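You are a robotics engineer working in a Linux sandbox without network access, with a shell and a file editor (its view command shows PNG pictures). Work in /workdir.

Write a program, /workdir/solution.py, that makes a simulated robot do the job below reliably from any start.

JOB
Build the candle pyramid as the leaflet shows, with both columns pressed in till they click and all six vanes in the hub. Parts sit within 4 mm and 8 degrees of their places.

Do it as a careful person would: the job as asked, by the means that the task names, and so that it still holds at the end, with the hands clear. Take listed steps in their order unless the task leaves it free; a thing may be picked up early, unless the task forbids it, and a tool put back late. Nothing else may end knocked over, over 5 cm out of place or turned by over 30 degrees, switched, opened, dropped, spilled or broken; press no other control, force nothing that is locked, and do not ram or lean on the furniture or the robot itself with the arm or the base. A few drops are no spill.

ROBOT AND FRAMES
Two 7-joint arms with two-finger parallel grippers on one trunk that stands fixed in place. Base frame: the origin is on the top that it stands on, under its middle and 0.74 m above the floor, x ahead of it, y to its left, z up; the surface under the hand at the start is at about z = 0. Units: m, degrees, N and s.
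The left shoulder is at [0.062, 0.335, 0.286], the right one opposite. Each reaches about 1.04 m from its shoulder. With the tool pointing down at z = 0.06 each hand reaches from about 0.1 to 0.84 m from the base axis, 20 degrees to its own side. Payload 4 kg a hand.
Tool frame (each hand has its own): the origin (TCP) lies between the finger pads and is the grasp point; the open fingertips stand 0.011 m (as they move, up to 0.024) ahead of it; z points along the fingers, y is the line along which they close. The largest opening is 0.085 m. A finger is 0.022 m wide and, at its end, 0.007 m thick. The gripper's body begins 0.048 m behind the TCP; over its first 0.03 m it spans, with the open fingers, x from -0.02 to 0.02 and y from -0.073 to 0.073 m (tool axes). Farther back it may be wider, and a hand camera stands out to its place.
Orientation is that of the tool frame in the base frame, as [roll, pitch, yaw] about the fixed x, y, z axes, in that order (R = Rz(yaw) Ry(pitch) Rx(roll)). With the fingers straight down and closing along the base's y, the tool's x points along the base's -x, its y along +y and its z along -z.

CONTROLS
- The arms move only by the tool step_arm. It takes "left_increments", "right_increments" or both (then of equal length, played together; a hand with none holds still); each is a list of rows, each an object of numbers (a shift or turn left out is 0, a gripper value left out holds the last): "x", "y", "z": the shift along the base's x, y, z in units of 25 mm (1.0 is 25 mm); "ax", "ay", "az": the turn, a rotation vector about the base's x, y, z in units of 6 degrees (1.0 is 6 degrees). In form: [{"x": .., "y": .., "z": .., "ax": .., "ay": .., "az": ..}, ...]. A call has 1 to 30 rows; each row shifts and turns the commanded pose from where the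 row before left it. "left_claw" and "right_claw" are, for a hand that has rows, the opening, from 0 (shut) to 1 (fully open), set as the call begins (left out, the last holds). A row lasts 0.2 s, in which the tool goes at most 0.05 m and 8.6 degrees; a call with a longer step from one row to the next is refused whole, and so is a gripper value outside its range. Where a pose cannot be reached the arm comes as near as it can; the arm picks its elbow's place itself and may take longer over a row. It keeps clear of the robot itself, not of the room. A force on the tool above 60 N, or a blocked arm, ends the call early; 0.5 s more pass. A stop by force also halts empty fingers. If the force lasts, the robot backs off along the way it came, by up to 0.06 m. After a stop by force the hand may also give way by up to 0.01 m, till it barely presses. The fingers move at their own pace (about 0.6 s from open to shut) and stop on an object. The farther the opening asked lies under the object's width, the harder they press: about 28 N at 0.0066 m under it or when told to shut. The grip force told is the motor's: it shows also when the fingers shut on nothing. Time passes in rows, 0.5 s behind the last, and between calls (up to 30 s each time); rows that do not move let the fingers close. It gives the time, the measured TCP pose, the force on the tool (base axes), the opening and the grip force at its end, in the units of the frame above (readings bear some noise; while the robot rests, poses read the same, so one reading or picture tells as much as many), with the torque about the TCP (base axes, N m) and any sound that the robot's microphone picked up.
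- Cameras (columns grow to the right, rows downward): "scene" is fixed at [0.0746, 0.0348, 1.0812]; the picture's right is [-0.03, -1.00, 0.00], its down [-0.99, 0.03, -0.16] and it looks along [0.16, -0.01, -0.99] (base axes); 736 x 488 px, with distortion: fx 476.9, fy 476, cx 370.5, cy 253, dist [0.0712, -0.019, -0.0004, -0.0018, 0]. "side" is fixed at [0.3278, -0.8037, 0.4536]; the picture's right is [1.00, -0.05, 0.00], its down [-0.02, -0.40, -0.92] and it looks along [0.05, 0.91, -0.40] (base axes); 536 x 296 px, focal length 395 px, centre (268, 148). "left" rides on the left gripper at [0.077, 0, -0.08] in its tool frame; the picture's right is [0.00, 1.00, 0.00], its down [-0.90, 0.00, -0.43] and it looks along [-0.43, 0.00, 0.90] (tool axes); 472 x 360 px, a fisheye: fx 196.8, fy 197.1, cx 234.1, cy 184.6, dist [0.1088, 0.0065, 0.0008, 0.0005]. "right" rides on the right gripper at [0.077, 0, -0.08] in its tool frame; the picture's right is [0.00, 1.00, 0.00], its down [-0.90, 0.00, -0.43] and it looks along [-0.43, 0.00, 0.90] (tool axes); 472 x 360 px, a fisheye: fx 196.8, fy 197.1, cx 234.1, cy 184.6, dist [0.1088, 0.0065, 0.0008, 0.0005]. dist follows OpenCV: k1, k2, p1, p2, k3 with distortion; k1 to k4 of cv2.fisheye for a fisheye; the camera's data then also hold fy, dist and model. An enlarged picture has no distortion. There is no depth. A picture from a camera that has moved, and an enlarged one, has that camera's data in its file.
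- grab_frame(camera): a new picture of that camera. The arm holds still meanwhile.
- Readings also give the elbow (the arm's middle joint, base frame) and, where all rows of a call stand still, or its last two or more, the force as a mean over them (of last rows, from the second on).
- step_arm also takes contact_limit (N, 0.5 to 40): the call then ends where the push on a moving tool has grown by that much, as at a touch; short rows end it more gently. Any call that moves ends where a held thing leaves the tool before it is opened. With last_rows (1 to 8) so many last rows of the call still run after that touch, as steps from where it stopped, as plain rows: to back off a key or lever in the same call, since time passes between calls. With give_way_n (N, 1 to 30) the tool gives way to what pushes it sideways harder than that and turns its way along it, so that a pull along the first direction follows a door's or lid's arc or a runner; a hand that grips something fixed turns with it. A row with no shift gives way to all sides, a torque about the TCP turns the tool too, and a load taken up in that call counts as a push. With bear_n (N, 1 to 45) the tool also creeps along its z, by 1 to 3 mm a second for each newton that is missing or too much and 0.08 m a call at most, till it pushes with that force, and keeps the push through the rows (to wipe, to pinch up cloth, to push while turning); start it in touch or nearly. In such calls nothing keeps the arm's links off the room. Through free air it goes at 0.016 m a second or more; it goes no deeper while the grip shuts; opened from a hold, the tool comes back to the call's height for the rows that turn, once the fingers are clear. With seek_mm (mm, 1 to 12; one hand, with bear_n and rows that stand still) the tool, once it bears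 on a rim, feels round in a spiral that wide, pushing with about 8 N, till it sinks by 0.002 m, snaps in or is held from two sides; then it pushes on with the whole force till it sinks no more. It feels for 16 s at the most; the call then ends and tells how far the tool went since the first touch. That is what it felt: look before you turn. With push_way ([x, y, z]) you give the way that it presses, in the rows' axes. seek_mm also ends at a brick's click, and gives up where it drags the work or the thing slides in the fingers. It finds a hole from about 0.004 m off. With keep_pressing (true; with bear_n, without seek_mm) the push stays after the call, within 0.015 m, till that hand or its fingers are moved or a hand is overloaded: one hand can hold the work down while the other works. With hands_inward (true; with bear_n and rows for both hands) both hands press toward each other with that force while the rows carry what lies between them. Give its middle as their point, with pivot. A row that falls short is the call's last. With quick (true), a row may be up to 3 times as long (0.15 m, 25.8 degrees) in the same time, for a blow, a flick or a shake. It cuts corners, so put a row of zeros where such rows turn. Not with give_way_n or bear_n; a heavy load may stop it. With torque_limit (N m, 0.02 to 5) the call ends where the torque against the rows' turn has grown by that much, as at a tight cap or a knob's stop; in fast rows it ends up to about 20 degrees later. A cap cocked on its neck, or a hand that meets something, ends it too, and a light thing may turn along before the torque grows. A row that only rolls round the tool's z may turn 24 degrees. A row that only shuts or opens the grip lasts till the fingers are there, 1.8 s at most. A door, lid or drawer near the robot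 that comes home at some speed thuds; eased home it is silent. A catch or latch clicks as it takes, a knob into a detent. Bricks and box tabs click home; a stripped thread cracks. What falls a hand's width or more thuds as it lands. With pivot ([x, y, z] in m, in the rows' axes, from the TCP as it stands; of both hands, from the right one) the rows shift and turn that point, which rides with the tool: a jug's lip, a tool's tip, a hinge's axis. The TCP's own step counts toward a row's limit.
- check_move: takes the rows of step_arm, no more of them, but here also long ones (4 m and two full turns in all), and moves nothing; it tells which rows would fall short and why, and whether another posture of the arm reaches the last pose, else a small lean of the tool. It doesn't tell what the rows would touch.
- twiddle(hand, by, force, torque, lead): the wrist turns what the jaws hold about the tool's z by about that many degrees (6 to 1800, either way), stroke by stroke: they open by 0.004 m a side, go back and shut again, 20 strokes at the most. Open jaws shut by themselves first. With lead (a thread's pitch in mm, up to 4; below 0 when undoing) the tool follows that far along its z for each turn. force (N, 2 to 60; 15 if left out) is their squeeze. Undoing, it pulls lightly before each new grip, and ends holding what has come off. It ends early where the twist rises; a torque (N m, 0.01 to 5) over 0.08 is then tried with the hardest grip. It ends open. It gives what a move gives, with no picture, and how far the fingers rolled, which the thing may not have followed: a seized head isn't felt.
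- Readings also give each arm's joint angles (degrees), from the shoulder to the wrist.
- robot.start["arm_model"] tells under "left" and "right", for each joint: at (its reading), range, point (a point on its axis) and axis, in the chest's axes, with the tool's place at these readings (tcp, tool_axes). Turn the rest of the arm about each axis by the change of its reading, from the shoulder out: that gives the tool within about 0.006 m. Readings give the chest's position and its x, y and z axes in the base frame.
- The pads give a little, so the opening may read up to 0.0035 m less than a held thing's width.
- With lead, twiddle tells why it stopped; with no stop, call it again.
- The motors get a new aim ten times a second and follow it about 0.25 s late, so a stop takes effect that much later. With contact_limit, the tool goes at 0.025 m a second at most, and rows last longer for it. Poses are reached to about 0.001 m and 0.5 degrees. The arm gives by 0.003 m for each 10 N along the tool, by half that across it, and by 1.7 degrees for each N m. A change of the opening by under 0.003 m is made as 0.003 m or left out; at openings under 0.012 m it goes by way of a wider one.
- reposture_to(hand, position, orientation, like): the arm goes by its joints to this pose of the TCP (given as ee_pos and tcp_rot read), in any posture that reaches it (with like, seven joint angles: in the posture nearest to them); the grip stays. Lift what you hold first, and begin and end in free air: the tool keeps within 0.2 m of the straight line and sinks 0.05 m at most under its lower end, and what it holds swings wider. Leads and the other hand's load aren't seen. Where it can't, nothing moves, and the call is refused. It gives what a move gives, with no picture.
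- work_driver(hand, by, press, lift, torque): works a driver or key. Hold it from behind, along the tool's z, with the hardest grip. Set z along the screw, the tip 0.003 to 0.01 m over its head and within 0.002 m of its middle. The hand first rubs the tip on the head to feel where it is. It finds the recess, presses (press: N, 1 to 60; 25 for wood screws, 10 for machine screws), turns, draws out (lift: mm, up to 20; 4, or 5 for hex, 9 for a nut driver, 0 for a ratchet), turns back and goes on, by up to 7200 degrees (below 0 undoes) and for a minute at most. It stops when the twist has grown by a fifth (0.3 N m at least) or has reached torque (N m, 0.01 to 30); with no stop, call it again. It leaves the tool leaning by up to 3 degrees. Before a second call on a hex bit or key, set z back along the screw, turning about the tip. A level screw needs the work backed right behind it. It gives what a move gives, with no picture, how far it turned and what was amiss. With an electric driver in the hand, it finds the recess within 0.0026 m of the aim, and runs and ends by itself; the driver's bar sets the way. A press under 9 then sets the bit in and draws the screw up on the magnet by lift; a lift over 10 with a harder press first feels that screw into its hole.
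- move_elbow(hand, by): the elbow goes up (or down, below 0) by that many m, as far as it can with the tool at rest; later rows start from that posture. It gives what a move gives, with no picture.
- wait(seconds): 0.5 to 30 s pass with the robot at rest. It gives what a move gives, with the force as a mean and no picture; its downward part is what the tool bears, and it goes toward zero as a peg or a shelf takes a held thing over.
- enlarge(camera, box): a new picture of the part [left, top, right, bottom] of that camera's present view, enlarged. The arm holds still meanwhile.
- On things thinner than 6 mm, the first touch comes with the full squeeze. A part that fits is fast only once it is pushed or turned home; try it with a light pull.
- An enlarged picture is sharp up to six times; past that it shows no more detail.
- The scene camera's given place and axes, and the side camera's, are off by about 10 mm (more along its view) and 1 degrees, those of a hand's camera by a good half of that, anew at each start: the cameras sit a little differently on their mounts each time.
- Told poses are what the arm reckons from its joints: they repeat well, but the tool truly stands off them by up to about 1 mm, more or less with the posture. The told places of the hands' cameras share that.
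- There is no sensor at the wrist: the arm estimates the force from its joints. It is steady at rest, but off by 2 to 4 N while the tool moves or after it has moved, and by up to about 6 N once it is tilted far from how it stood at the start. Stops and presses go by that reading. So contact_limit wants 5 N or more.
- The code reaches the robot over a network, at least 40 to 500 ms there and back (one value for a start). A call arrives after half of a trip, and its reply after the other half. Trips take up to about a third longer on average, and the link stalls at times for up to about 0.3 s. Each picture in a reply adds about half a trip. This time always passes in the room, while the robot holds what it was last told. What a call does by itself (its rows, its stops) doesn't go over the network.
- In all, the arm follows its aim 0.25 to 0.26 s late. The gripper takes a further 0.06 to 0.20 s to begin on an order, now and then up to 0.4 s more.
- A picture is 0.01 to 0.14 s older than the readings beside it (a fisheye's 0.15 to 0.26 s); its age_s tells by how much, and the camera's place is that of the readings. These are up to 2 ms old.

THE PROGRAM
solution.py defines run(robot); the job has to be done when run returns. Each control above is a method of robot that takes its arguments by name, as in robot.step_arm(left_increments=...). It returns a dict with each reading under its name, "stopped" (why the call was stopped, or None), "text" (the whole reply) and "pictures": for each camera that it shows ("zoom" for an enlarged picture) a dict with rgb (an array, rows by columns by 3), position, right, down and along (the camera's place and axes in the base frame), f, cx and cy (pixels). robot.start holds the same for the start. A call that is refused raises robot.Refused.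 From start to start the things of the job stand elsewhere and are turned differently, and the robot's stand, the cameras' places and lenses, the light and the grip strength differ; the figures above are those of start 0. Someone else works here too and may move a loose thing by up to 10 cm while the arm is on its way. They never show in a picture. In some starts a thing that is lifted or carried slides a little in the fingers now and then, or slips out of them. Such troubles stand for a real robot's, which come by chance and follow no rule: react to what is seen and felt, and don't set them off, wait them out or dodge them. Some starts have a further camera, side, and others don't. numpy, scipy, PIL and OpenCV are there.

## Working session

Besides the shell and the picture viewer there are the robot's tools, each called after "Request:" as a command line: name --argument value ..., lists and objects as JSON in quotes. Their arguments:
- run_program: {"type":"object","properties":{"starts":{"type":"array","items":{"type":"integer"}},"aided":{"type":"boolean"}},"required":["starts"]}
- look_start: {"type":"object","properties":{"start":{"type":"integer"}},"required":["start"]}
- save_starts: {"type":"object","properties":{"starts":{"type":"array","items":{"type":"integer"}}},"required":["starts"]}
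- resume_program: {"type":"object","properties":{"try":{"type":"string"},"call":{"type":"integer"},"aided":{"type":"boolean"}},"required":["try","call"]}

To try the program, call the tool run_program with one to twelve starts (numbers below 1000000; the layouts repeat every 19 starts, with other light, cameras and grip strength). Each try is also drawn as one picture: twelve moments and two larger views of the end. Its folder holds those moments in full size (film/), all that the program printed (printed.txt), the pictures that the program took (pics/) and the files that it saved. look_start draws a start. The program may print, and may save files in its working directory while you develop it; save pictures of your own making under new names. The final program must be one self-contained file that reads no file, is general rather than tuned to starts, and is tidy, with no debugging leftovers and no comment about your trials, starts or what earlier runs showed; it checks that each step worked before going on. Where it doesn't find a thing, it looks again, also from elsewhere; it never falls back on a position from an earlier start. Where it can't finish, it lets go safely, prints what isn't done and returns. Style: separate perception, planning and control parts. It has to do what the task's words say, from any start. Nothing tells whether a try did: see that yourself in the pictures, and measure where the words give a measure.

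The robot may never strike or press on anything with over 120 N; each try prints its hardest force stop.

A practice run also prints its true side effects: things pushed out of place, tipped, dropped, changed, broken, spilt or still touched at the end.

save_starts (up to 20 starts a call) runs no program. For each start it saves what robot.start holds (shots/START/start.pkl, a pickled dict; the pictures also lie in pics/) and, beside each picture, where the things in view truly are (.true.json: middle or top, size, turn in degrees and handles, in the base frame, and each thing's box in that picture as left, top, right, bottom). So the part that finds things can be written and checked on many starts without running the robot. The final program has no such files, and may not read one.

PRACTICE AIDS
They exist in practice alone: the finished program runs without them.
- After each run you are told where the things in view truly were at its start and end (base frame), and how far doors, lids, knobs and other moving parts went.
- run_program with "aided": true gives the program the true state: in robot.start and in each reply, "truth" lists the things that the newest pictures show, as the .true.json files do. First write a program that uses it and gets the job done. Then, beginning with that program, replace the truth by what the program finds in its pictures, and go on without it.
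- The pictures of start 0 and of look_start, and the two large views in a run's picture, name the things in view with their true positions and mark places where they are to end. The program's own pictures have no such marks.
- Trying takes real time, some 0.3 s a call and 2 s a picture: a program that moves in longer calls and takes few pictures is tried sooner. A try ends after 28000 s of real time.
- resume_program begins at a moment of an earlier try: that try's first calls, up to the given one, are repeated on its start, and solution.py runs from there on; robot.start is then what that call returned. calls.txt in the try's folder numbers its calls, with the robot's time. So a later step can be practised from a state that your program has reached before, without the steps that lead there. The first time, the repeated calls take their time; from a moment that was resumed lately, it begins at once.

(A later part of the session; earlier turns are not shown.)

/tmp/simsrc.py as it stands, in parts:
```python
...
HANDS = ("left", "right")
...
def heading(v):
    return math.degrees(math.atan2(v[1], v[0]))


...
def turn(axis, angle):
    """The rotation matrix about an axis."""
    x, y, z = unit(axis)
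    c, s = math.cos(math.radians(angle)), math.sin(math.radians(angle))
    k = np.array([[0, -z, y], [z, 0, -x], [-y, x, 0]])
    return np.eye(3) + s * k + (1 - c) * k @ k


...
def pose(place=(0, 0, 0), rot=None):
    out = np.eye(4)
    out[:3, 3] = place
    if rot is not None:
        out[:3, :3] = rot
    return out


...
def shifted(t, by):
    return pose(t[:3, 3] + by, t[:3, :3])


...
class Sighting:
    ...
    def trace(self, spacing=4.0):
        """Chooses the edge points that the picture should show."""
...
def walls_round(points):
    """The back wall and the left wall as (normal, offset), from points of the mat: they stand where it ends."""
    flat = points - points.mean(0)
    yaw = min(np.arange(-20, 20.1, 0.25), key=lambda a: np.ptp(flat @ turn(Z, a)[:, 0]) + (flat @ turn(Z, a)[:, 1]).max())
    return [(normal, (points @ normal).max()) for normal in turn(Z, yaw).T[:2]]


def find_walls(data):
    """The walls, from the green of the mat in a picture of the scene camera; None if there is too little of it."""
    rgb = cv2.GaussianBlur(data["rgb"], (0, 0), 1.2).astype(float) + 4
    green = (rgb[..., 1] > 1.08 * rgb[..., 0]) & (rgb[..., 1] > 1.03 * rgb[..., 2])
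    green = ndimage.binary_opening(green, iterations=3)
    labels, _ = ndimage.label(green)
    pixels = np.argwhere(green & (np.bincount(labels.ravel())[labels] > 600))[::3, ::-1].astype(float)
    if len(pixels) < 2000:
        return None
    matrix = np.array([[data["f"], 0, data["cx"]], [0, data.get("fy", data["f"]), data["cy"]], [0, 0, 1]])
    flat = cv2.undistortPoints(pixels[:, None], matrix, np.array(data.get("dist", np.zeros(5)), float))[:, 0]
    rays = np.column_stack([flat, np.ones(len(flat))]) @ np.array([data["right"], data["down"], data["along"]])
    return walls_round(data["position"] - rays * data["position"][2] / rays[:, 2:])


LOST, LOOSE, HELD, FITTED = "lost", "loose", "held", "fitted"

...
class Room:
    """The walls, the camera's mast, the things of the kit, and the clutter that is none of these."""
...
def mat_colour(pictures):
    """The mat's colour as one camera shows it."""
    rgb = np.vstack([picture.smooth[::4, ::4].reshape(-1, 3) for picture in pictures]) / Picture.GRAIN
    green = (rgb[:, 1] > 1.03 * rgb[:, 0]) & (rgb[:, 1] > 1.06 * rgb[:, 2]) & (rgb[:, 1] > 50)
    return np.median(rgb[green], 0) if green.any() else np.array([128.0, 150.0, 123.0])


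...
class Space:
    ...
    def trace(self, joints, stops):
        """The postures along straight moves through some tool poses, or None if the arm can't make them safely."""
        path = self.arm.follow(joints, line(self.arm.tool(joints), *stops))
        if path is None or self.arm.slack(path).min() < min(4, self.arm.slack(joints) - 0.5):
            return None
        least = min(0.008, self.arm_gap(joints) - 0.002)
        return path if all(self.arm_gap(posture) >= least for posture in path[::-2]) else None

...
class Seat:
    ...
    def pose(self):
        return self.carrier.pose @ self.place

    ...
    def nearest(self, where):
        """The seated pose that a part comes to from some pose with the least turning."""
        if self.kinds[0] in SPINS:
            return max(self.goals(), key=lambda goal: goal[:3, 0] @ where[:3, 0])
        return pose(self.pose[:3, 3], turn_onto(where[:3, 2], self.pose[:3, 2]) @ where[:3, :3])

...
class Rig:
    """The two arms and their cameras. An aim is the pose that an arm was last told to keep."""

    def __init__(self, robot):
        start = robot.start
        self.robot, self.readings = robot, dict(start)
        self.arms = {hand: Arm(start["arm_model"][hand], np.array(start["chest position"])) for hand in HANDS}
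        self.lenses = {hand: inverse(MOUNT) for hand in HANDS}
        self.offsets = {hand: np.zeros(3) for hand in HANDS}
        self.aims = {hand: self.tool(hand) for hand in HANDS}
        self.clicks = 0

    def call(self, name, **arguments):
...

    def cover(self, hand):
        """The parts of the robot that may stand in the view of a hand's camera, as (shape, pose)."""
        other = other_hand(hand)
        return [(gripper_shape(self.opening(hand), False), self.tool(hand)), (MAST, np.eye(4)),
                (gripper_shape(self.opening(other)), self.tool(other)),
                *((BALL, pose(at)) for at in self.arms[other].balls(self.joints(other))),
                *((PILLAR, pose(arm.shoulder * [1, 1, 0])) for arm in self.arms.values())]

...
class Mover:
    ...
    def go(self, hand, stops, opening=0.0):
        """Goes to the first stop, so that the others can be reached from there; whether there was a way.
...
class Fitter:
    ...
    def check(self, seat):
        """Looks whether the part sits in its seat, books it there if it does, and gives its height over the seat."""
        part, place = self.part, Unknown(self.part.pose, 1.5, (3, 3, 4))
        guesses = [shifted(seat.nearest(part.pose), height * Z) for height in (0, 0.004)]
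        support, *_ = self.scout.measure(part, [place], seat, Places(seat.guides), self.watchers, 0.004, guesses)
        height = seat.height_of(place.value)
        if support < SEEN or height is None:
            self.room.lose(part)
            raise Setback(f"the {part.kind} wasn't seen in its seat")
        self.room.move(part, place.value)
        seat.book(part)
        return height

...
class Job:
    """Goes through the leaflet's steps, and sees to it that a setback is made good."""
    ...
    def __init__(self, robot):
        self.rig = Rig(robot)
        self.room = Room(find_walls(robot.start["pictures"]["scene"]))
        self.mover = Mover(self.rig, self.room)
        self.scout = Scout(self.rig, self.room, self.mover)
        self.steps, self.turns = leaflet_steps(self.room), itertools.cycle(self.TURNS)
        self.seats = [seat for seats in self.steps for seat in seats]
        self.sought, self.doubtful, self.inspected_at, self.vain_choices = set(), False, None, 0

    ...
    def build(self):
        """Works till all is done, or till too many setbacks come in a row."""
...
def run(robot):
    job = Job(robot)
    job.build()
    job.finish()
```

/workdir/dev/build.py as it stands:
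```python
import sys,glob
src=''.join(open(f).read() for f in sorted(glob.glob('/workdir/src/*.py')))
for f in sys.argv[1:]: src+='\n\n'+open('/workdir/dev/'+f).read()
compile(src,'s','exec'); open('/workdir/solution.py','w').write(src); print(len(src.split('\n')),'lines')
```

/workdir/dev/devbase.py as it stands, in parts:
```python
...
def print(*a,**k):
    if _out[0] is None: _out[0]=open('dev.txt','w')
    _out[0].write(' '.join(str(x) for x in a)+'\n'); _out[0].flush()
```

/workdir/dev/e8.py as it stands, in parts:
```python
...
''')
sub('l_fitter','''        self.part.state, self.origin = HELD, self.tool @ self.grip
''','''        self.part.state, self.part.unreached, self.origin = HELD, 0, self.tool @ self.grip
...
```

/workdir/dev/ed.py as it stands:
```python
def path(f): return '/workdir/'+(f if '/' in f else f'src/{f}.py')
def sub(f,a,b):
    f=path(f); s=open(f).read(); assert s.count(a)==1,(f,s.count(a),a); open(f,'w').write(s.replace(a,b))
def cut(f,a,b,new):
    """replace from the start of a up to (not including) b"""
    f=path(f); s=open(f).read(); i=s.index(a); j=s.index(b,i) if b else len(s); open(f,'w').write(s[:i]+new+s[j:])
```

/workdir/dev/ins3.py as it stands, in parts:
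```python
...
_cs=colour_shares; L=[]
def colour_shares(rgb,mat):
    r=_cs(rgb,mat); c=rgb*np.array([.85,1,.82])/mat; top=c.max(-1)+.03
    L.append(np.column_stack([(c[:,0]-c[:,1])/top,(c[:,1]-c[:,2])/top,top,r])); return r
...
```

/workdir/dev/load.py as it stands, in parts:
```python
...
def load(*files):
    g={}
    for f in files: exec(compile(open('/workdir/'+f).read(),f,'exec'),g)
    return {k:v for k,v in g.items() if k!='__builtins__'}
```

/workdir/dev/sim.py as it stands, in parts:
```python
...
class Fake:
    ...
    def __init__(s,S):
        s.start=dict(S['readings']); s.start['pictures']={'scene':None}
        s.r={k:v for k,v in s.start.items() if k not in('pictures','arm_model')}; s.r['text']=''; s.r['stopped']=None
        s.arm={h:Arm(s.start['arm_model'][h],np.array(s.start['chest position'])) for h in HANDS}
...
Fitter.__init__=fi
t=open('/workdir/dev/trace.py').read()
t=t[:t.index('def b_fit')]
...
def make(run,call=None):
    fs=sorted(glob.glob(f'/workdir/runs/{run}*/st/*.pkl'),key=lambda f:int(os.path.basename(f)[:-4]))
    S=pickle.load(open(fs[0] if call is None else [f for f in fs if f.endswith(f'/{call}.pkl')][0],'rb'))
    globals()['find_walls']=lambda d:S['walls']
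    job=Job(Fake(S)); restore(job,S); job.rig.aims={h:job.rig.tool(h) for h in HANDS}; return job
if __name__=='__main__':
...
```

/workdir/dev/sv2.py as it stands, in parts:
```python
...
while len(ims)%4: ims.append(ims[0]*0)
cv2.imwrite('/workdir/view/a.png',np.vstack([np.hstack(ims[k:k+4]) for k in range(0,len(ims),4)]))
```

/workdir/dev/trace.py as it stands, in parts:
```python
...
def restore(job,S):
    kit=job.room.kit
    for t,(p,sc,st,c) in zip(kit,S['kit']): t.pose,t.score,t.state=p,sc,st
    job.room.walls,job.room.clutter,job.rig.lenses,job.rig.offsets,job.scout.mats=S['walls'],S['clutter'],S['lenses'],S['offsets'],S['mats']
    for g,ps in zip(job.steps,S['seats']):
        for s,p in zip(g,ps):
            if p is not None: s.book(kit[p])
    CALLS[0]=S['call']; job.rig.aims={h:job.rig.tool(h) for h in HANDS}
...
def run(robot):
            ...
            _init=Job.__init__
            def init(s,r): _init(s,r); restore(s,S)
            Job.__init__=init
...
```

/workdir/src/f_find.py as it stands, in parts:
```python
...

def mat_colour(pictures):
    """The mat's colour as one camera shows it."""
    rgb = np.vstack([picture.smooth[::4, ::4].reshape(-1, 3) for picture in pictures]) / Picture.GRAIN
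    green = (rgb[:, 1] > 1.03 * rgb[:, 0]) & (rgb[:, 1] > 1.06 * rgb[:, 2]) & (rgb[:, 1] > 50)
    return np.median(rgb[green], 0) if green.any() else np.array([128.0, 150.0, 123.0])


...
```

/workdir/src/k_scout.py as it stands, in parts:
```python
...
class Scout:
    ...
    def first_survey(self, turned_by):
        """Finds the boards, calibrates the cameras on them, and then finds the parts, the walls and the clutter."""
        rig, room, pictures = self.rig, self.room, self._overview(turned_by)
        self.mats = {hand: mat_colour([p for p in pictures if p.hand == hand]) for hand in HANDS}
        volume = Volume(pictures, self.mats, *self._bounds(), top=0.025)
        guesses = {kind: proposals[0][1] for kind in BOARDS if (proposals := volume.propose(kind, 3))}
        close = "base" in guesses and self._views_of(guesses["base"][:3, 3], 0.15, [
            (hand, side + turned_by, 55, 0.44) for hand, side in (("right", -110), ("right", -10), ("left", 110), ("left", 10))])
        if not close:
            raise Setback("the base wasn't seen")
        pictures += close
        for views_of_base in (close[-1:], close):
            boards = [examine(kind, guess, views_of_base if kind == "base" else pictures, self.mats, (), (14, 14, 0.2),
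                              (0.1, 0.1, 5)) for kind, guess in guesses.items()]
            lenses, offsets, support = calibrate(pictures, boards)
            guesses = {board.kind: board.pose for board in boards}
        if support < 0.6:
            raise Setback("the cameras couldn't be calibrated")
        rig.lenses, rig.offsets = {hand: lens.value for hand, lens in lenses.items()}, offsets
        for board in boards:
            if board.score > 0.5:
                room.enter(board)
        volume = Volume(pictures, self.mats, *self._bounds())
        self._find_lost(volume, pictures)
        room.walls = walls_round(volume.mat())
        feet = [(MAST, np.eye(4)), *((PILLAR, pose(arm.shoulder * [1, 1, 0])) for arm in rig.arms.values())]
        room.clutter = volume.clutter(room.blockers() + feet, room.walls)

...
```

```bash
cd /workdir && ls shots | sort -n | tr '\n' ' '; cd dev && cat > /tmp/e.py <<'EOF'
from ed import *
sub('l_fitter','''        guesses = [shifted(seat.nearest(part.pose), height * Z) for height in (0, 0.004)]
''','''        sunk = pose(rot=turn(Y, 5)) if part.kind == "vane" else np.eye(4)
        guesses = [seat.nearest(part.pose) @ off for off in (sunk, pose(0.004 * Z))]
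''')
sub('l_fitter','''        """Looks whether the part sits in its seat, books it there if it does, and gives its height over the seat."""''','''        """Looks whether the part sits in its seat, books it there if it does, and gives its height over the seat.

        A vane droops once it is let go.
        """''')
sub('l_fitter','''        sunk = pose(rot''','''        droop = pose(rot''')
sub('l_fitter','''for off in (sunk,''','''for off in (droop,''')
cut('e_room','def find_walls(data):','LOST, LOOSE','''def mat_points(data):
    """Points of the green mat that a picture shows, going by the camera's data as they are told."""
    rgb = cv2.GaussianBlur(data["rgb"], (0, 0), 1.2).astype(float) + 4
    green = (rgb[..., 1] > 1.08 * rgb[..., 0]) & (rgb[..., 1] > 1.03 * rgb[..., 2])
    green = ndimage.binary_opening(green, iterations=3)
    labels, _ = ndimage.label(green)
    pixels = np.argwhere(green & (np.bincount(labels.ravel())[labels] > 600))[::3, ::-1].astype(float)
    if not len(pixels):
        return np.zeros((0, 3))
    matrix = np.array([[data["f"], 0, data["cx"]], [0, data.get("fy", data["f"]), data["cy"]], [0, 0, 1]])
    flat = cv2.undistortPoints(pixels[:, None], matrix, np.array(data.get("dist", np.zeros(5)), float))[:, 0]
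    rays = np.column_stack([flat, np.ones(len(flat))]) @ np.array([data["right"], data["down"], data["along"]])
    return data["position"] - rays * data["position"][2] / rays[:, 2:]


def find_walls(pictures):
    """The walls round the mat in some pictures; None if they show too little of it."""
    points = np.vstack([mat_points(data) for data in pictures])
    return walls_round(points) if len(points) > 2000 else None


''')
sub('m_job','''    def __init__(self, robot):
        self.rig = Rig(robot)
        self.room = Room(find_walls(robot.start["pictures"]["scene"]))
''','''    def __init__(self, rig, walls):
        self.rig, self.room = rig, Room(walls)
''')
sub('m_job','''    job = Job(robot)
    job.build()''','''    rig = Rig(robot)
    walls = find_walls([robot.start["pictures"]["scene"]]) or find_walls(rig.wide_pictures())
    if walls is None:
        print("Nothing is done: no camera showed the work top.")
        return
    job = Job(rig, walls)
    job.build()''')
sub('i_control','''    def cover(self, hand):''','''    def wide_pictures(self):
        """The data of new pictures from the scene camera and from both hands as they stand."""
        return [self.call("grab_frame", camera="scene")["pictures"]["scene"],
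                *(self.call("enlarge", camera=hand, box=[70, 0, 400, 250])["pictures"]["zoom"] for hand in HANDS)]

    def cover(self, hand):''')
sub('dev/sim.py','''job=Job(Fake(S));''','''job=Job(Rig(Fake(S)),S['walls']);''')
sub('dev/trace.py','''def init(s,r): _init(s,r); restore(s,S)''','''def init(s,*r): _init(s,*r); restore(s,S)''')
EOF
PYTHONPATH=.:$PYTHONPATH python3 /tmp/e.py; python3 - <<'EOF'
from sim import *
for f in sorted(glob.glob('/workdir/shots/*/start.pkl'),key=lambda f:int(f.split('/')[-2]))[:60]:
    S=pickle.load(open(f,'rb')); d=S['pictures']['scene']; P=mat_points(d); w=find_walls([d])
    rgb=cv2.GaussianBlur(d['rgb'],(0,0),1.2).astype(float)+4; g=(rgb[...,1]>1.0*rgb[...,0])&(rgb[...,1]>1.0*rgb[...,2])&(rgb[...,1]>60); m=np.median(rgb[g],0)
    __import__('builtins').print(f.split('/')[-2],len(P),'%.0f %.0f %.1f'%(w[0][1]*1e3,w[1][1]*1e3,heading(w[0][0])),'g/r %.2f g/b %.2f'%(m[1]/m[0],m[1]/m[2]),end=' | ')
EOF
```

```text
0 1 2 3 4 5 6 7 8 9 10 11 12 13 14 15 16 17 18 0 31757 751 555 -0.2 g/r 1.15 g/b 1.20 | 1 41277 742 602 -0.8 g/r 1.15 g/b 1.17 | 2 33747 747 431 1.5 g/r 1.12 g/b 1.26 | 3 40559 745 557 1.2 g/r 1.13 g/b 1.23 | 4 36344 754 552 0.0 g/r 1.17 g/b 1.20 | 5 34054 756 748 0.5 g/r 1.13 g/b 1.18 | 6 29547 754 440 0.2 g/r 1.14 g/b 1.22 | 7 38764 756 649 -0.2 g/r 1.14 g/b 1.21 | 8 42701 674 602 0.2 g/r 1.15 g/b 1.24 | 9 38811 729 544 -0.5 g/r 1.17 g/b 1.25 | 10 26133 765 525 0.5 g/r 1.14 g/b 1.23 | 11 47726 715 585 0.5 g/r 1.14 g/b 1.24 | 12 35001 776 637 0.0 g/r 1.18 g/b 1.20 | 13 19290 756 567 0.0 g/r 1.09 g/b 1.27 | 14 40355 737 452 0.0 g/r 1.17 g/b 1.20 | 15 41188 738 650 -0.2 g/r 1.14 g/b 1.14 | 16 25793 693 453 0.2 g/r 1.12 g/b 1.25 | 17 31649 772 727 -0.5 g/r 1.15 g/b 1.21 | 18 37837 759 554 1.2 g/r 1.15 g/b 1.25 | 
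```

Request:
save_starts --starts '[1000,1001,1002,1003,1004,1005,1006,1007,1008,1009,1010,1011,1012,1013,1014,1015,1016,1017,1018,1019]'

```text
shots/1000: start.pkl, pics/000_scene.true.json, pics/000_right.true.json, pics/000_left.true.json, pics/000_side.true.json
shots/1001: start.pkl, pics/000_scene.true.json, pics/000_right.true.json, pics/000_left.true.json, pics/000_side.true.json
shots/1002: start.pkl, pics/000_scene.true.json, pics/000_right.true.json, pics/000_left.true.json, pics/000_side.true.json
shots/1003: start.pkl, pics/000_scene.true.json, pics/000_right.true.json, pics/000_left.true.json, pics/000_side.true.json
shots/1004: start.pkl, pics/000_scene.true.json, pics/000_right.true.json, pics/000_left.true.json, pics/000_side.true.json
shots/1005: start.pkl, pics/000_scene.true.json, pics/000_right.true.json, pics/000_left.true.json, pics/000_side.true.json
shots/1006: start.pkl, pics/000_scene.true.json, pics/000_right.true.json, pics/000_left.true.json, pics/000_side.true.json
shots/1007: start.pkl, pics/000_scene.true.json, pics/000_right.true.json, pics/000_left.true.json, pics/000_side.true.json
shots/1008: start.pkl, pics/000_scene.true.json, pics/000_right.true.json, pics/000_left.true.json, pics/000_side.true.json
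shots/1009: start.pkl, pics/000_scene.true.json, pics/000_right.true.json, pics/000_left.true.json, pics/000_side.true.json
shots/1010: start.pkl, pics/000_scene.true.json, pics/000_right.true.json, pics/000_left.true.json, pics/000_side.true.json
shots/1011: start.pkl, pics/000_scene.true.json, pics/000_right.true.json, pics/000_left.true.json, pics/000_side.true.json
shots/1012: start.pkl, pics/000_scene.true.json, pics/000_right.true.json, pics/000_left.true.json, pics/000_side.true.json
shots/1013: start.pkl, pics/000_scene.true.json, pics/000_right.true.json, pics/000_left.true.json, pics/000_side.true.json
shots/1014: start.pkl, pics/000_scene.true.json, pics/000_right.true.json, pics/000_left.true.json, pics/000_side.true.json
shots/1015: start.pkl, pics/000_scene.true.json, pics/000_right.true.json, pics/000_left.true.json, pics/000_side.true.json
shots/1016: start.pkl, pics/000_scene.true.json, pics/000_right.true.json, pics/000_left.true.json, pics/000_side.true.json
shots/1017: start.pkl, pics/000_scene.true.json, pics/000_right.true.json, pics/000_left.true.json, pics/000_side.true.json
shots/1018: start.pkl, pics/000_scene.true.json, pics/000_right.true.json, pics/000_left.true.json, pics/000_side.true.json
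shots/1019: start.pkl, pics/000_scene.true.json, pics/000_right.true.json, pics/000_left.true.json, pics/000_side.true.json
```

Request:
save_starts --starts '[2000,2001,2002,2003,2004,2005,2006,2007,2008,2009,2010,2011,2012,2013,2014,2015,2016,2017,2018,2019]'

```text
shots/2000: start.pkl, pics/000_scene.true.json, pics/000_right.true.json, pics/000_left.true.json, pics/000_side.true.json
shots/2001: start.pkl, pics/000_scene.true.json, pics/000_right.true.json, pics/000_left.true.json, pics/000_side.true.json
shots/2002: start.pkl, pics/000_scene.true.json, pics/000_right.true.json, pics/000_left.true.json, pics/000_side.true.json
shots/2003: start.pkl, pics/000_scene.true.json, pics/000_right.true.json, pics/000_left.true.json, pics/000_side.true.json
shots/2004: start.pkl, pics/000_scene.true.json, pics/000_right.true.json, pics/000_left.true.json, pics/000_side.true.json
shots/2005: start.pkl, pics/000_scene.true.json, pics/000_right.true.json, pics/000_left.true.json, pics/000_side.true.json
shots/2006: start.pkl, pics/000_scene.true.json, pics/000_right.true.json, pics/000_left.true.json, pics/000_side.true.json
shots/2007: start.pkl, pics/000_scene.true.json, pics/000_right.true.json, pics/000_left.true.json, pics/000_side.true.json
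shots/2008: start.pkl, pics/000_scene.true.json, pics/000_right.true.json, pics/000_left.true.json, pics/000_side.true.json
shots/2009: start.pkl, pics/000_scene.true.json, pics/000_right.true.json, pics/000_left.true.json, pics/000_side.true.json
shots/2010: start.pkl, pics/000_scene.true.json, pics/000_right.true.json, pics/000_left.true.json, pics/000_side.true.json
shots/2011: start.pkl, pics/000_scene.true.json, pics/000_right.true.json, pics/000_left.true.json, pics/000_side.true.json
shots/2012: start.pkl, pics/000_scene.true.json, pics/000_right.true.json, pics/000_left.true.json, pics/000_side.true.json
shots/2013: start.pkl, pics/000_scene.true.json, pics/000_right.true.json, pics/000_left.true.json, pics/000_side.true.json
shots/2014: start.pkl, pics/000_scene.true.json, pics/000_right.true.json, pics/000_left.true.json, pics/000_side.true.json
shots/2015: start.pkl, pics/000_scene.true.json, pics/000_right.true.json, pics/000_left.true.json, pics/000_side.true.json
shots/2016: start.pkl, pics/000_scene.true.json, pics/000_right.true.json, pics/000_left.true.json, pics/000_side.true.json
shots/2017: start.pkl, pics/000_scene.true.json, pics/000_right.true.json, pics/000_left.true.json, pics/000_side.true.json
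shots/2018: start.pkl, pics/000_scene.true.json, pics/000_right.true.json, pics/000_left.true.json, pics/000_side.true.json
shots/2019: start.pkl, pics/000_scene.true.json, pics/000_right.true.json, pics/000_left.true.json, pics/000_side.true.json
```

```bash
cd /workdir/dev && cat > wl.py <<'EOF'
from sim import *
import builtins
R={}; ims=[]
for f in sorted(glob.glob('/workdir/shots/*/start.pkl'),key=lambda f:int(f.split('/')[-2])):
    n=int(f.split('/')[-2]); S=pickle.load(open(f,'rb')); d=S['pictures']['scene']; P=mat_points(d); w=find_walls([d]) or [(X,0),(Y,0)]
    rgb=cv2.GaussianBlur(d['rgb'],(0,0),1.2).astype(float)+4; g=(rgb[...,1]>.98*rgb[...,0])&(rgb[...,1]**2>1.15*rgb[...,2]*rgb[...,0])&(rgb[...,1]>60); m=np.median(rgb[g],0)
    c=cv2.GaussianBlur(S['pictures']['left']['rgb'],(0,0),1.2).astype(float)+4; g=(c[...,1]>.98*c[...,0])&(c[...,1]**2>1.15*c[...,2]*c[...,0])&(c[...,1]>60); k=np.median(c[g],0)
    R.setdefault(n%19,[]).append('%d: %dk %.0f %.0f %.1f (%.2f %.2f | %.2f)'%(n,len(P)/1000,w[0][1]*1e3,w[1][1]*1e3,heading(w[0][0]),m[1]/m[0],m[1]/m[2],k[1]/k[0]))
    ims.append((m[1]/m[0],n,d['rgb']))
for k in R: builtins.print(*R[k],sep='  ')
ims.sort(key=lambda e:e[0]); sel=ims[:4]+ims[-2:]
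cv2.imwrite('/workdir/view/a.png',np.vstack([np.hstack([cv2.putText(cv2.resize(i[2][...,::-1],(480,318)),str(i[1]),(4,20),0,.6,(0,255,255),2) for i in sel[k:k+3]]) for k in (0,3)]))
EOF
python3 wl.py
```

```text
0: 31k 751 555 -0.2 (1.15 1.20 | 1.15)  1007: 33k 754 565 -1.2 (1.14 1.26 | 1.12)  2014: 31k 764 557 0.2 (1.16 1.23 | 1.15)
1: 41k 742 602 -0.8 (1.15 1.17 | 1.15)  1008: 34k 750 586 0.5 (1.14 1.20 | 1.11)  2015: 26k 721 614 0.0 (1.12 1.23 | 1.12)
2: 33k 747 431 1.5 (1.12 1.26 | 1.13)  1009: 29k 749 452 0.2 (1.15 1.27 | 1.12)  2016: 45k 744 429 0.2 (1.18 1.21 | 1.12)
3: 40k 745 557 1.2 (1.12 1.22 | 1.13)  1010: 42k 732 558 0.0 (1.13 1.24 | 1.11)  2017: 42k 741 547 0.5 (1.16 1.21 | 1.13)
4: 36k 754 552 0.0 (1.16 1.20 | 1.15)  1011: 31k 756 527 -0.5 (1.17 1.20 | 1.15)  2018: 34k 730 529 -0.8 (1.11 1.25 | 1.10)
5: 34k 756 748 0.5 (1.13 1.19 | 1.13)  1012: 39k 751 765 0.8 (1.16 1.23 | 1.13)  2000: 35k 736 749 -1.5 (1.15 1.23 | 1.13)  2019: 30k 733 729 0.0 (1.13 1.24 | 1.15)
6: 29k 754 440 0.2 (1.15 1.22 | 1.11)  1013: 31k 699 451 -0.2 (1.15 1.21 | 1.18)  2001: 38k 730 464 0.5 (1.18 1.21 | 1.11)
7: 38k 756 649 -0.2 (1.14 1.21 | 1.14)  1014: 44k 751 633 -0.8 (1.16 1.20 | 1.15)  2002: 43k 731 667 -0.2 (1.13 1.23 | 1.16)
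8: 42k 674 602 0.2 (1.13 1.24 | 1.17)  1015: 56k 693 608 0.2 (1.15 1.19 | 1.15)  2003: 34k 669 596 -0.2 (1.10 1.30 | 1.10)
9: 38k 729 544 -0.5 (1.18 1.26 | 1.10)  1016: 26k 739 529 0.5 (1.12 1.25 | 1.14)  2004: 46k 754 555 -0.8 (1.16 1.22 | 1.12)
10: 26k 765 525 0.5 (1.15 1.23 | 1.15)  1017: 33k 752 553 1.0 (1.12 1.29 | 1.14)  2005: 39k 790 528 0.0 (1.20 1.16 | 1.10)
11: 47k 715 585 0.5 (1.13 1.24 | 1.12)  1018: 28k 686 579 0.0 (1.10 1.27 | 1.14)  2006: 43k 709 616 -0.2 (1.14 1.23 | 1.10)
12: 35k 776 637 0.0 (1.18 1.20 | 1.15)  1000: 51k 745 645 1.8 (1.13 1.25 | 1.12)  1019: 40k 753 626 -1.0 (1.15 1.22 | 1.14)  2007: 34k 741 667 -1.0 (1.14 1.26 | 1.12)
13: 19k 756 567 0.0 (1.09 1.27 | 1.16)  1001: 36k 736 533 1.0 (1.14 1.27 | 1.10)  2008: 42k 725 537 -0.2 (1.13 1.23 | 1.13)
14: 40k 737 452 0.0 (1.17 1.21 | 1.14)  1002: 50k 729 448 -0.2 (1.21 1.18 | 1.10)  2009: 35k 743 417 -0.5 (1.10 1.28 | 1.14)
15: 41k 738 650 -0.2 (1.15 1.15 | 1.15)  1003: 16k 775 630 -0.2 (1.09 1.29 | 1.11)  2010: 33k 713 642 0.2 (1.18 1.19 | 1.14)
16: 25k 693 453 0.2 (1.12 1.25 | 1.15)  1004: 38k 698 500 -0.2 (1.15 1.23 | 1.16)  2011: 44k 714 512 0.0 (1.12 1.22 | 1.19)
17: 31k 772 727 -0.5 (1.14 1.21 | 1.13)  1005: 21k 756 732 0.0 (1.15 1.22 | 1.18)  2012: 14k 754 739 0.8 (1.09 1.28 | 1.10)
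18: 37k 759 554 1.2 (1.15 1.25 | 1.11)  1006: 40k 740 533 -0.5 (1.12 1.27 | 1.10)  2013: 5k 663 358 20.0 (1.07 1.27 | 1.14)
```

View /workdir/view/a.png

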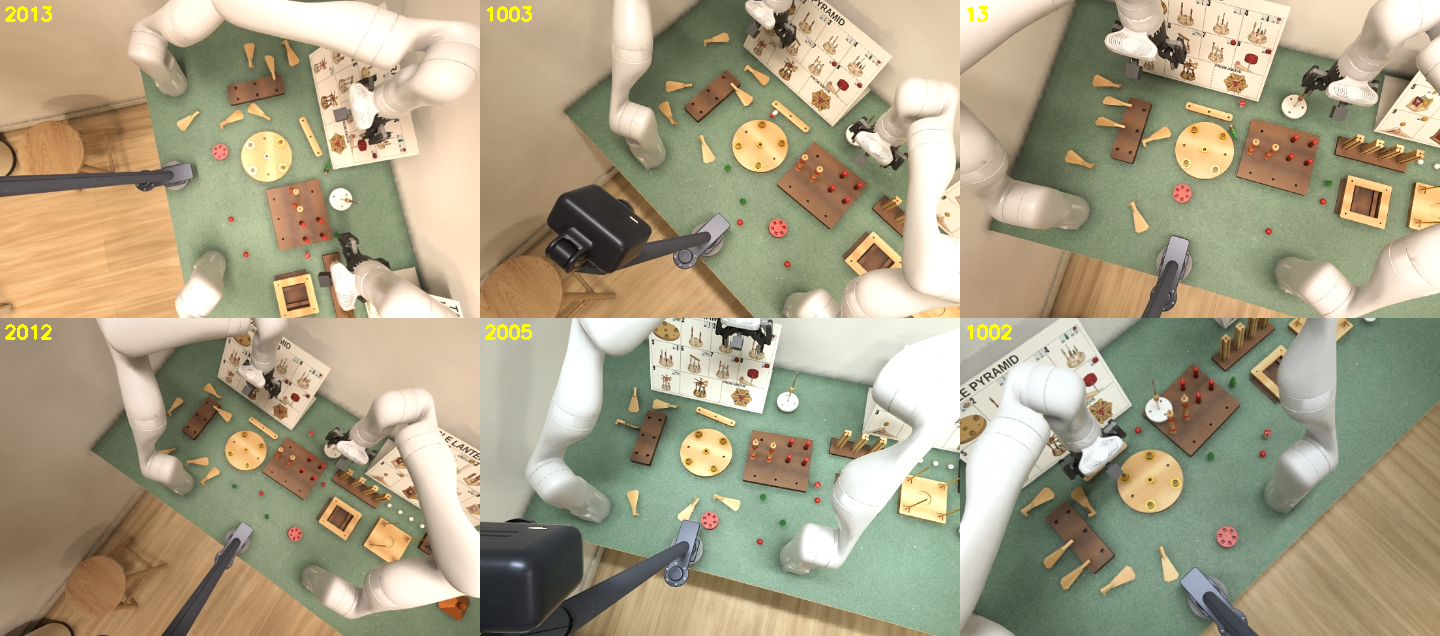

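```bash
cd /workdir/dev && cat > /tmp/e.py <<'EOF'
from ed import *
cut('f_find','def mat_colour(pictures):','def colour_shares','')
sub('e_room','''def mat_points(data):''','''def mat_colour(images):
    """The mat's colour as one camera shows it in some images."""
    rgb = np.vstack([image[::4, ::4].reshape(-1, 3) for image in images]).astype(float)
    red, green, blue = rgb.T
    greenish = (green > red) & (green ** 2 > 1.15 * red * blue) & (green > 50)
    return np.median(rgb[greenish], 0) if greenish.any() else np.array([128.0, 150.0, 123.0])


def mat_points(data):''')
sub('e_room','''    green = (rgb[..., 1] > 1.08 * rgb[..., 0]) & (rgb[..., 1] > 1.03 * rgb[..., 2])
    green = ndimage.binary_opening(green, iterations=3)
''','''    rgb /= mat_colour([rgb])
    green = ndimage.binary_opening((rgb[..., 1] > 0.945 * rgb[..., 0]) & (rgb[..., 1] > 0.85 * rgb[..., 2]), iterations=3)
''')
sub('k_scout','mat_colour([p for p in pictures if p.hand == hand])','mat_colour(p.smooth / p.GRAIN for p in pictures if p.hand == hand)')
EOF
PYTHONPATH=.:$PYTHONPATH python3 /tmp/e.py; python3 wl.py | sed 's/ ([^)]*)//g'; grep -l mat_colour *.py
```

```text
0: 31k 751 554 -0.2  1007: 33k 754 564 -1.0  2014: 31k 762 557 0.2
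1: 40k 741 601 -0.8  1008: 34k 751 587 0.2  2015: 27k 721 614 0.0
2: 34k 750 431 1.2  1009: 29k 751 453 0.0  2016: 44k 743 428 0.2
3: 40k 744 556 1.2  1010: 43k 732 558 0.0  2017: 42k 741 546 0.5
4: 35k 751 554 -0.2  1011: 30k 754 525 -0.5  2018: 36k 731 530 -0.8
5: 34k 757 748 0.5  1012: 39k 751 765 0.8  2000: 35k 735 748 -1.5  2019: 31k 733 729 0.0
6: 29k 754 440 0.2  1013: 31k 698 450 -0.2  2001: 37k 729 463 0.5
7: 38k 756 649 -0.2  1014: 44k 750 633 -0.8  2002: 43k 732 667 -0.2
8: 42k 675 601 0.2  1015: 56k 692 608 0.2  2003: 45k 671 598 -0.2
9: 37k 728 543 -0.5  1016: 26k 742 530 0.5  2004: 45k 753 554 -0.8
10: 25k 765 527 0.5  1017: 34k 753 554 1.0  2005: 38k 787 526 0.0
11: 47k 715 585 0.5  1018: 29k 689 581 0.0  2006: 43k 708 616 -0.2
12: 33k 776 638 -0.2  1000: 52k 745 646 1.8  1019: 39k 752 626 -1.0  2007: 34k 742 668 -1.0
13: 43k 759 570 0.0  1001: 36k 738 532 0.5  2008: 42k 725 537 -0.2
14: 39k 735 452 0.0  1002: 48k 727 446 -0.2  2009: 40k 745 419 -0.5
15: 41k 741 649 0.0  1003: 30k 778 633 -0.2  2010: 33k 713 640 0.2
16: 26k 694 452 0.2  1004: 38k 697 499 -0.2  2011: 44k 714 513 0.0
17: 31k 772 727 -0.5  1005: 21k 756 730 0.0  2012: 23k 758 741 1.0
18: 37k 758 554 1.2  1006: 41k 740 533 -0.5  2013: 26k 771 509 -0.2
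f1.py
f2.py
```

```bash
cd /workdir && python3 dev/build.py devbase.py trace.py && ls dev/resume.txt 2>/dev/null; cd dev && python3 sim.py 017_start21 | tail -2
```

```text
3135 lines
The pyramid is built.
END t 1049 cpu 58
```

Request:
run_program --starts '[38,40,41,42,43,44]'

```text
start 38: the program ran to its end; ended at 1843 s after 890 calls; force stops 0; side effects: none; picture: runs/027_start38/film.png
truly, at the start (base frame, m): round pyramid base middle [0.332, 0.002, 0.015], turned -89.0 degrees; red column knob middle [0.159, -0.2, 0.009], turned 133.0 degrees; red column knob middle [0.102, -0.243, 0.009], turned 70.0 degrees; white turntable middle [0.57, -0.209, 0.095], turned -176.0 degrees; small toadstool middle [0.509, -0.014, 0.018], turned -162.0 degrees; small fir tree middle [0.218, -0.131, 0.027], turned -27.0 degrees; small fir tree middle [0.204, -0.3, 0.027], turned -117.0 degrees; red candle middle [0.379, -0.257, 0.034], turned -91.0 degrees; red candle middle [0.378, -0.312, 0.034], turned -91.0 degrees; red candle middle [0.439, -0.258, 0.034], turned -91.0 degrees; red candle middle [0.438, -0.313, 0.034], turned -91.0 degrees; cross bar middle [0.484, 0.009, 0.005], turned -94.0 degrees; red vane hub middle [0.135, -0.126, 0.011], turned 92.0 degrees; wooden vane middle [0.422, 0.416, 0.006], turned 151.0 degrees; wooden vane middle [0.16, 0.268, 0.006], turned 6.0 degrees; wooden vane middle [0.201, 0.16, 0.007], turned -102.0 degrees
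truly, at the end (base frame, m): round pyramid base middle [0.332, 0.001, 0.015], turned -88.0 degrees; red column knob middle [0.334, -0.063, 0.16], turned 155.0 degrees; red column knob middle [0.331, 0.065, 0.16], turned 64.0 degrees; white turntable middle [0.332, 0.001, 0.099], turned 91.0 degrees; small toadstool middle [0.319, 0.023, 0.044], turned -167.0 degrees; small fir tree middle [0.32, -0.021, 0.053], turned 141.0 degrees; small fir tree middle [0.357, 0.002, 0.053], turned -122.0 degrees; red candle middle [0.387, -0.042, 0.046], turned -61.0 degrees; red candle middle [0.277, 0.045, 0.046], turned 93.0 degrees; red candle middle [0.384, 0.048, 0.046], turned -13.0 degrees; red candle middle [0.28, -0.045, 0.046], turned -30.0 degrees; cross bar middle [0.332, 0.002, 0.146], turned -88.0 degrees; red vane hub middle [0.332, 0.001, 0.189], turned 91.0 degrees; wooden vane middle [0.331, 0.062, 0.2], turned 91.0 degrees; wooden vane middle [0.384, -0.028, 0.2], turned -29.0 degrees; wooden vane middle [0.333, -0.059, 0.2], turned -89.0 degrees

start 40: the program ran to its end; ended at 1529 s after 818 calls; force stops 0; side effects: none; picture: runs/027_start40/film.png
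truly, at the start (base frame, m): round pyramid base middle [0.312, -0.099, 0.015], turned -89.0 degrees; red column knob middle [0.582, -0.329, 0.009], turned -41.0 degrees; red column knob middle [0.109, -0.273, 0.009], turned 102.0 degrees; white turntable middle [0.447, -0.252, 0.099], turned -91.0 degrees; small toadstool middle [0.246, -0.36, 0.018], turned -178.0 degrees; small fir tree middle [0.211, -0.283, 0.027], turned 80.0 degrees; small fir tree middle [0.331, -0.457, 0.027], turned 93.0 degrees; red candle middle [0.384, -0.349, 0.034], turned -91.0 degrees; red candle middle [0.383, -0.404, 0.034], turned -91.0 degrees; red candle middle [0.444, -0.35, 0.034], turned -91.0 degrees; red candle middle [0.443, -0.405, 0.034], turned -91.0 degrees; cross bar middle [0.5, 0.056, 0.005], turned -86.0 degrees; red vane hub middle [0.151, 0.124, 0.011], turned -95.0 degrees; wooden vane middle [0.214, 0.23, 0.007], turned 153.0 degrees; wooden vane middle [0.393, 0.047, 0.006], turned 163.0 degrees; wooden vane middle [0.384, 0.31, 0.007], turned 174.0 degrees
truly, at the end (base frame, m): round pyramid base middle [0.312, -0.101, 0.015], turned -89.0 degrees; red column knob middle [0.313, -0.165, 0.16], turned -21.0 degrees; red column knob middle [0.311, -0.037, 0.161], turned 83.0 degrees; white turntable middle [0.312, -0.101, 0.099], turned 89.0 degrees; small toadstool middle [0.299, -0.122, 0.044], turned 76.0 degrees; small fir tree middle [0.299, -0.079, 0.053], turned -171.0 degrees; small fir tree middle [0.336, -0.101, 0.052], turned 47.0 degrees; red candle middle [0.364, -0.055, 0.046], turned -26.0 degrees; red candle middle [0.257, -0.057, 0.046], turned 102.0 degrees; red candle middle [0.367, -0.144, 0.046], turned -48.0 degrees; red candle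 middle [0.259, -0.147, 0.046], turned 51.0 degrees; cross bar middle [0.312, -0.101, 0.146], turned -88.0 degrees; red vane hub middle [0.312, -0.1, 0.189], turned -133.0 degrees; wooden vane middle [0.371, -0.114, 0.2], turned -13.0 degrees; wooden vane middle [0.294, -0.043, 0.2], turned 107.0 degrees; wooden vane middle [0.271, -0.144, 0.2], turned -133.0 degrees

start 41: the program ran to its end; ended at 1999 s after 905 calls; force stops 0; side effects: none; picture: runs/027_start41/film.png
truly, at the start (base frame, m): round pyramid base middle [0.341, 0.024, 0.015], turned -90.0 degrees; red column knob middle [0.027, -0.15, 0.009], turned -6.0 degrees; red column knob middle [0.182, -0.307, 0.009], turned 60.0 degrees; white turntable middle [0.452, -0.143, 0.099], turned -90.0 degrees; small toadstool middle [0.206, 0.064, 0.018], turned 47.0 degrees; small fir tree middle [0.513, -0.313, 0.027], turned -26.0 degrees; small fir tree middle [0.264, -0.329, 0.027], turned -148.0 degrees; red candle middle [0.39, -0.241, 0.034], turned -90.0 degrees; red candle middle [0.39, -0.296, 0.034], turned -90.0 degrees; red candle middle [0.45, -0.241, 0.034], turned -90.0 degrees; red candle middle [0.45, -0.296, 0.034], turned -90.0 degrees; cross bar middle [0.482, 0.041, 0.005], turned 77.0 degrees; red vane hub middle [0.613, -0.164, 0.011], turned 143.0 degrees; wooden vane middle [0.124, 0.048, 0.006], turned -77.0 degrees; wooden vane middle [0.272, 0.178, 0.021], turned -90.0 degrees; wooden vane middle [0.342, 0.302, 0.021], turned 90.0 degrees
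truly, at the end (base frame, m): round pyramid base middle [0.341, 0.024, 0.015], turned -90.0 degrees; red column knob middle [0.341, 0.088, 0.16], turned 110.0 degrees; red column knob middle [0.341, -0.04, 0.16], turned 22.0 degrees; white turntable middle [0.341, 0.024, 0.099], turned 91.0 degrees; small toadstool middle [0.328, 0.045, 0.044], turned -127.0 degrees; small fir tree middle [0.365, 0.024, 0.053], turned 6.0 degrees; small fir tree middle [0.329, 0.002, 0.053], turned 94.0 degrees; red candle middle [0.395, -0.021, 0.046], turned -60.0 degrees; red candle middle [0.288, -0.021, 0.046], turned 146.0 degrees; red candle middle [0.394, 0.069, 0.046], turned -15.0 degrees; red candle middle [0.287, 0.069, 0.046], turned -82.0 degrees; cross bar middle [0.34, 0.024, 0.146], turned 90.0 degrees; red vane hub middle [0.341, 0.024, 0.189], turned -145.0 degrees; wooden vane middle [0.345, -0.036, 0.2], turned -85.0 degrees; wooden vane middle [0.286, 0.05, 0.2], turned 155.0 degrees; wooden vane middle [0.39, 0.058, 0.2], turned 35.0 degrees

start 42: the program ran to its end; ended at 1809 s after 867 calls; force stops 0; side effects: none; picture: runs/027_start42/film.png
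truly, at the start (base frame, m): round pyramid base middle [0.323, -0.002, 0.015], turned -85.0 degrees; red column knob middle [0.507, -0.059, 0.009], turned -140.0 degrees; red column knob middle [0.219, -0.173, 0.009], turned 57.0 degrees; white turntable middle [0.546, -0.279, 0.095], turned 23.0 degrees; small toadstool middle [0.456, -0.036, 0.018], turned 141.0 degrees; small fir tree middle [0.266, -0.208, 0.027], turned -7.0 degrees; small fir tree middle [0.163, -0.164, 0.027], turned 135.0 degrees; red candle middle [0.392, -0.255, 0.034], turned -90.0 degrees; red candle middle [0.392, -0.31, 0.034], turned -90.0 degrees; red candle middle [0.452, -0.255, 0.034], turned -90.0 degrees; red candle middle [0.452, -0.31, 0.034], turned -90.0 degrees; cross bar middle [0.486, 0.058, 0.005], turned -93.0 degrees; red vane hub middle [0.053, -0.199, 0.011], turned 61.0 degrees; wooden vane middle [0.062, 0.185, 0.007], turned 32.0 degrees; wooden vane middle [0.311, 0.329, 0.007], turned -144.0 degrees; wooden vane middle [0.487, 0.362, 0.007], turned -128.0 degrees
truly, at the end (base frame, m): round pyramid base middle [0.324, -0.002, 0.015], turned -86.0 degrees; red column knob middle [0.329, -0.065, 0.161], turned 175.0 degrees; red column knob middle [0.319, 0.062, 0.16], turned -34.0 degrees; white turntable middle [0.324, -0.002, 0.099], turned 36.0 degrees; small toadstool middle [0.338, -0.022, 0.044], turned 153.0 degrees; small fir tree middle [0.334, 0.021, 0.053], turned 53.0 degrees; small fir tree middle [0.299, -0.004, 0.053], turned 17.0 degrees; red candle middle [0.267, 0.039, 0.046], turned 30.0 degrees; red candle middle [0.381, -0.043, 0.046], turned 111.0 degrees; red candle middle [0.274, -0.051, 0.046], turned -6.0 degrees; red candle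 middle [0.374, 0.047, 0.046], turned -12.0 degrees; cross bar middle [0.324, -0.001, 0.146], turned -86.0 degrees; red vane hub middle [0.324, -0.002, 0.189], turned 113.0 degrees; wooden vane middle [0.347, -0.058, 0.2], turned -67.0 degrees; wooden vane middle [0.264, 0.005, 0.2], turned 173.0 degrees; wooden vane middle [0.36, 0.046, 0.2], turned 53.0 degrees

start 43: the program ran to its end; ended at 1942 s after 865 calls; force stops 0; side effects: none; picture: runs/027_start43/film.png
truly, at the start (base frame, m): round pyramid base middle [0.297, 0.207, 0.015], turned -92.0 degrees; red column knob middle [0.162, 0.141, 0.009], turned 28.0 degrees; red column knob middle [0.246, -0.043, 0.009], turned 53.0 degrees; white turntable middle [0.568, 0.007, 0.095], turned -141.0 degrees; small toadstool middle [0.19, -0.148, 0.018], turned 128.0 degrees; small fir tree middle [0.279, 0.045, 0.027], turned 159.0 degrees; small fir tree middle [0.406, -0.171, 0.027], turned -118.0 degrees; red candle middle [0.398, -0.052, 0.034], turned -88.0 degrees; red candle middle [0.399, -0.107, 0.034], turned -88.0 degrees; red candle middle [0.458, -0.05, 0.034], turned -88.0 degrees; red candle middle [0.459, -0.105, 0.034], turned -88.0 degrees; cross bar middle [0.42, 0.2, 0.005], turned 91.0 degrees; red vane hub middle [0.156, 0.002, 0.011], turned -32.0 degrees; wooden vane middle [0.099, 0.188, 0.006], turned 65.0 degrees; wooden vane middle [0.173, 0.363, 0.007], turned 155.0 degrees; wooden vane middle [0.332, 0.553, 0.007], turned 24.0 degrees
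truly, at the end (base frame, m): round pyramid base middle [0.297, 0.208, 0.015], turned -92.0 degrees; red column knob middle [0.295, 0.145, 0.16], turned 31.0 degrees; red column knob middle [0.3, 0.272, 0.16], turned 111.0 degrees; white turntable middle [0.297, 0.208, 0.099], turned -32.0 degrees; small toadstool middle [0.284, 0.187, 0.044], turned -57.0 degrees; small fir tree middle [0.286, 0.23, 0.053], turned -77.0 degrees; small fir tree middle [0.322, 0.207, 0.052], turned 117.0 degrees; red candle middle [0.349, 0.161, 0.046], turned -58.0 degrees; red candle middle [0.242, 0.165, 0.046], turned 121.0 degrees; red candle middle [0.353, 0.252, 0.046], turned -18.0 degrees; red candle middle [0.245, 0.255, 0.046], turned -12.0 degrees; cross bar middle [0.297, 0.208, 0.146], turned 88.0 degrees; red vane hub middle [0.298, 0.208, 0.189], turned 27.0 degrees; wooden vane middle [0.351, 0.236, 0.2], turned 27.0 degrees; wooden vane middle [0.247, 0.241, 0.2], turned 147.0 degrees; wooden vane middle [0.244, 0.181, 0.2], turned -153.0 degrees

start 44: the program ran to its end; ended at 2224 s after 1105 calls; force stops 0; side effects: none; picture: runs/027_start44/film.png
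truly, at the start (base frame, m): round pyramid base middle [0.307, -0.078, 0.015], turned -90.0 degrees; red column knob middle [0.143, -0.222, 0.009], turned 30.0 degrees; red column knob middle [0.057, -0.408, 0.009], turned 7.0 degrees; white turntable middle [0.598, -0.339, 0.095], turned -143.0 degrees; small toadstool middle [0.435, -0.219, 0.009], turned -91.0 degrees; small fir tree middle [0.315, -0.494, 0.009], turned -149.0 degrees; small fir tree middle [0.177, -0.277, 0.027], turned -155.0 degrees; red candle middle [0.354, -0.367, 0.034], turned -77.0 degrees; red candle middle [0.367, -0.421, 0.034], turned -77.0 degrees; red candle middle [0.412, -0.353, 0.034], turned -77.0 degrees; red candle middle [0.425, -0.407, 0.034], turned -77.0 degrees; cross bar middle [0.466, -0.044, 0.005], turned -99.0 degrees; red vane hub middle [0.123, -0.105, 0.011], turned -52.0 degrees; wooden vane middle [0.272, 0.202, 0.021], turned 90.0 degrees; wooden vane middle [0.139, 0.201, 0.007], turned -14.0 degrees; wooden vane middle [0.342, 0.202, 0.021], turned 90.0 degrees
truly, at the end (base frame, m): round pyramid base middle [0.307, -0.077, 0.015], turned -90.0 degrees; red column knob middle [0.143, -0.222, 0.009], turned 30.0 degrees; red column knob middle [0.057, -0.408, 0.009], turned 7.0 degrees; white turntable middle [0.308, -0.077, 0.099], turned 29.0 degrees; small toadstool middle [0.32, -0.055, 0.044], turned 49.0 degrees; small fir tree middle [0.305, -0.48, 0.009], turned 83.0 degrees; small fir tree middle [0.32, -0.098, 0.053], turned 78.0 degrees; red candle middle [0.354, -0.367, 0.034], turned -77.0 degrees; red candle middle [0.367, -0.421, 0.034], turned -77.0 degrees; red candle middle [0.412, -0.353, 0.034], turned -77.0 degrees; red candle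 middle [0.425, -0.407, 0.034], turned -77.0 degrees; cross bar middle [0.466, -0.044, 0.005], turned -99.0 degrees; red vane hub middle [0.123, -0.105, 0.011], turned -52.0 degrees; wooden vane middle [0.272, 0.202, 0.021], turned 90.0 degrees; wooden vane middle [0.139, 0.201, 0.007], turned -14.0 degrees; wooden vane middle [0.342, 0.202, 0.021], turned 90.0 degrees
```

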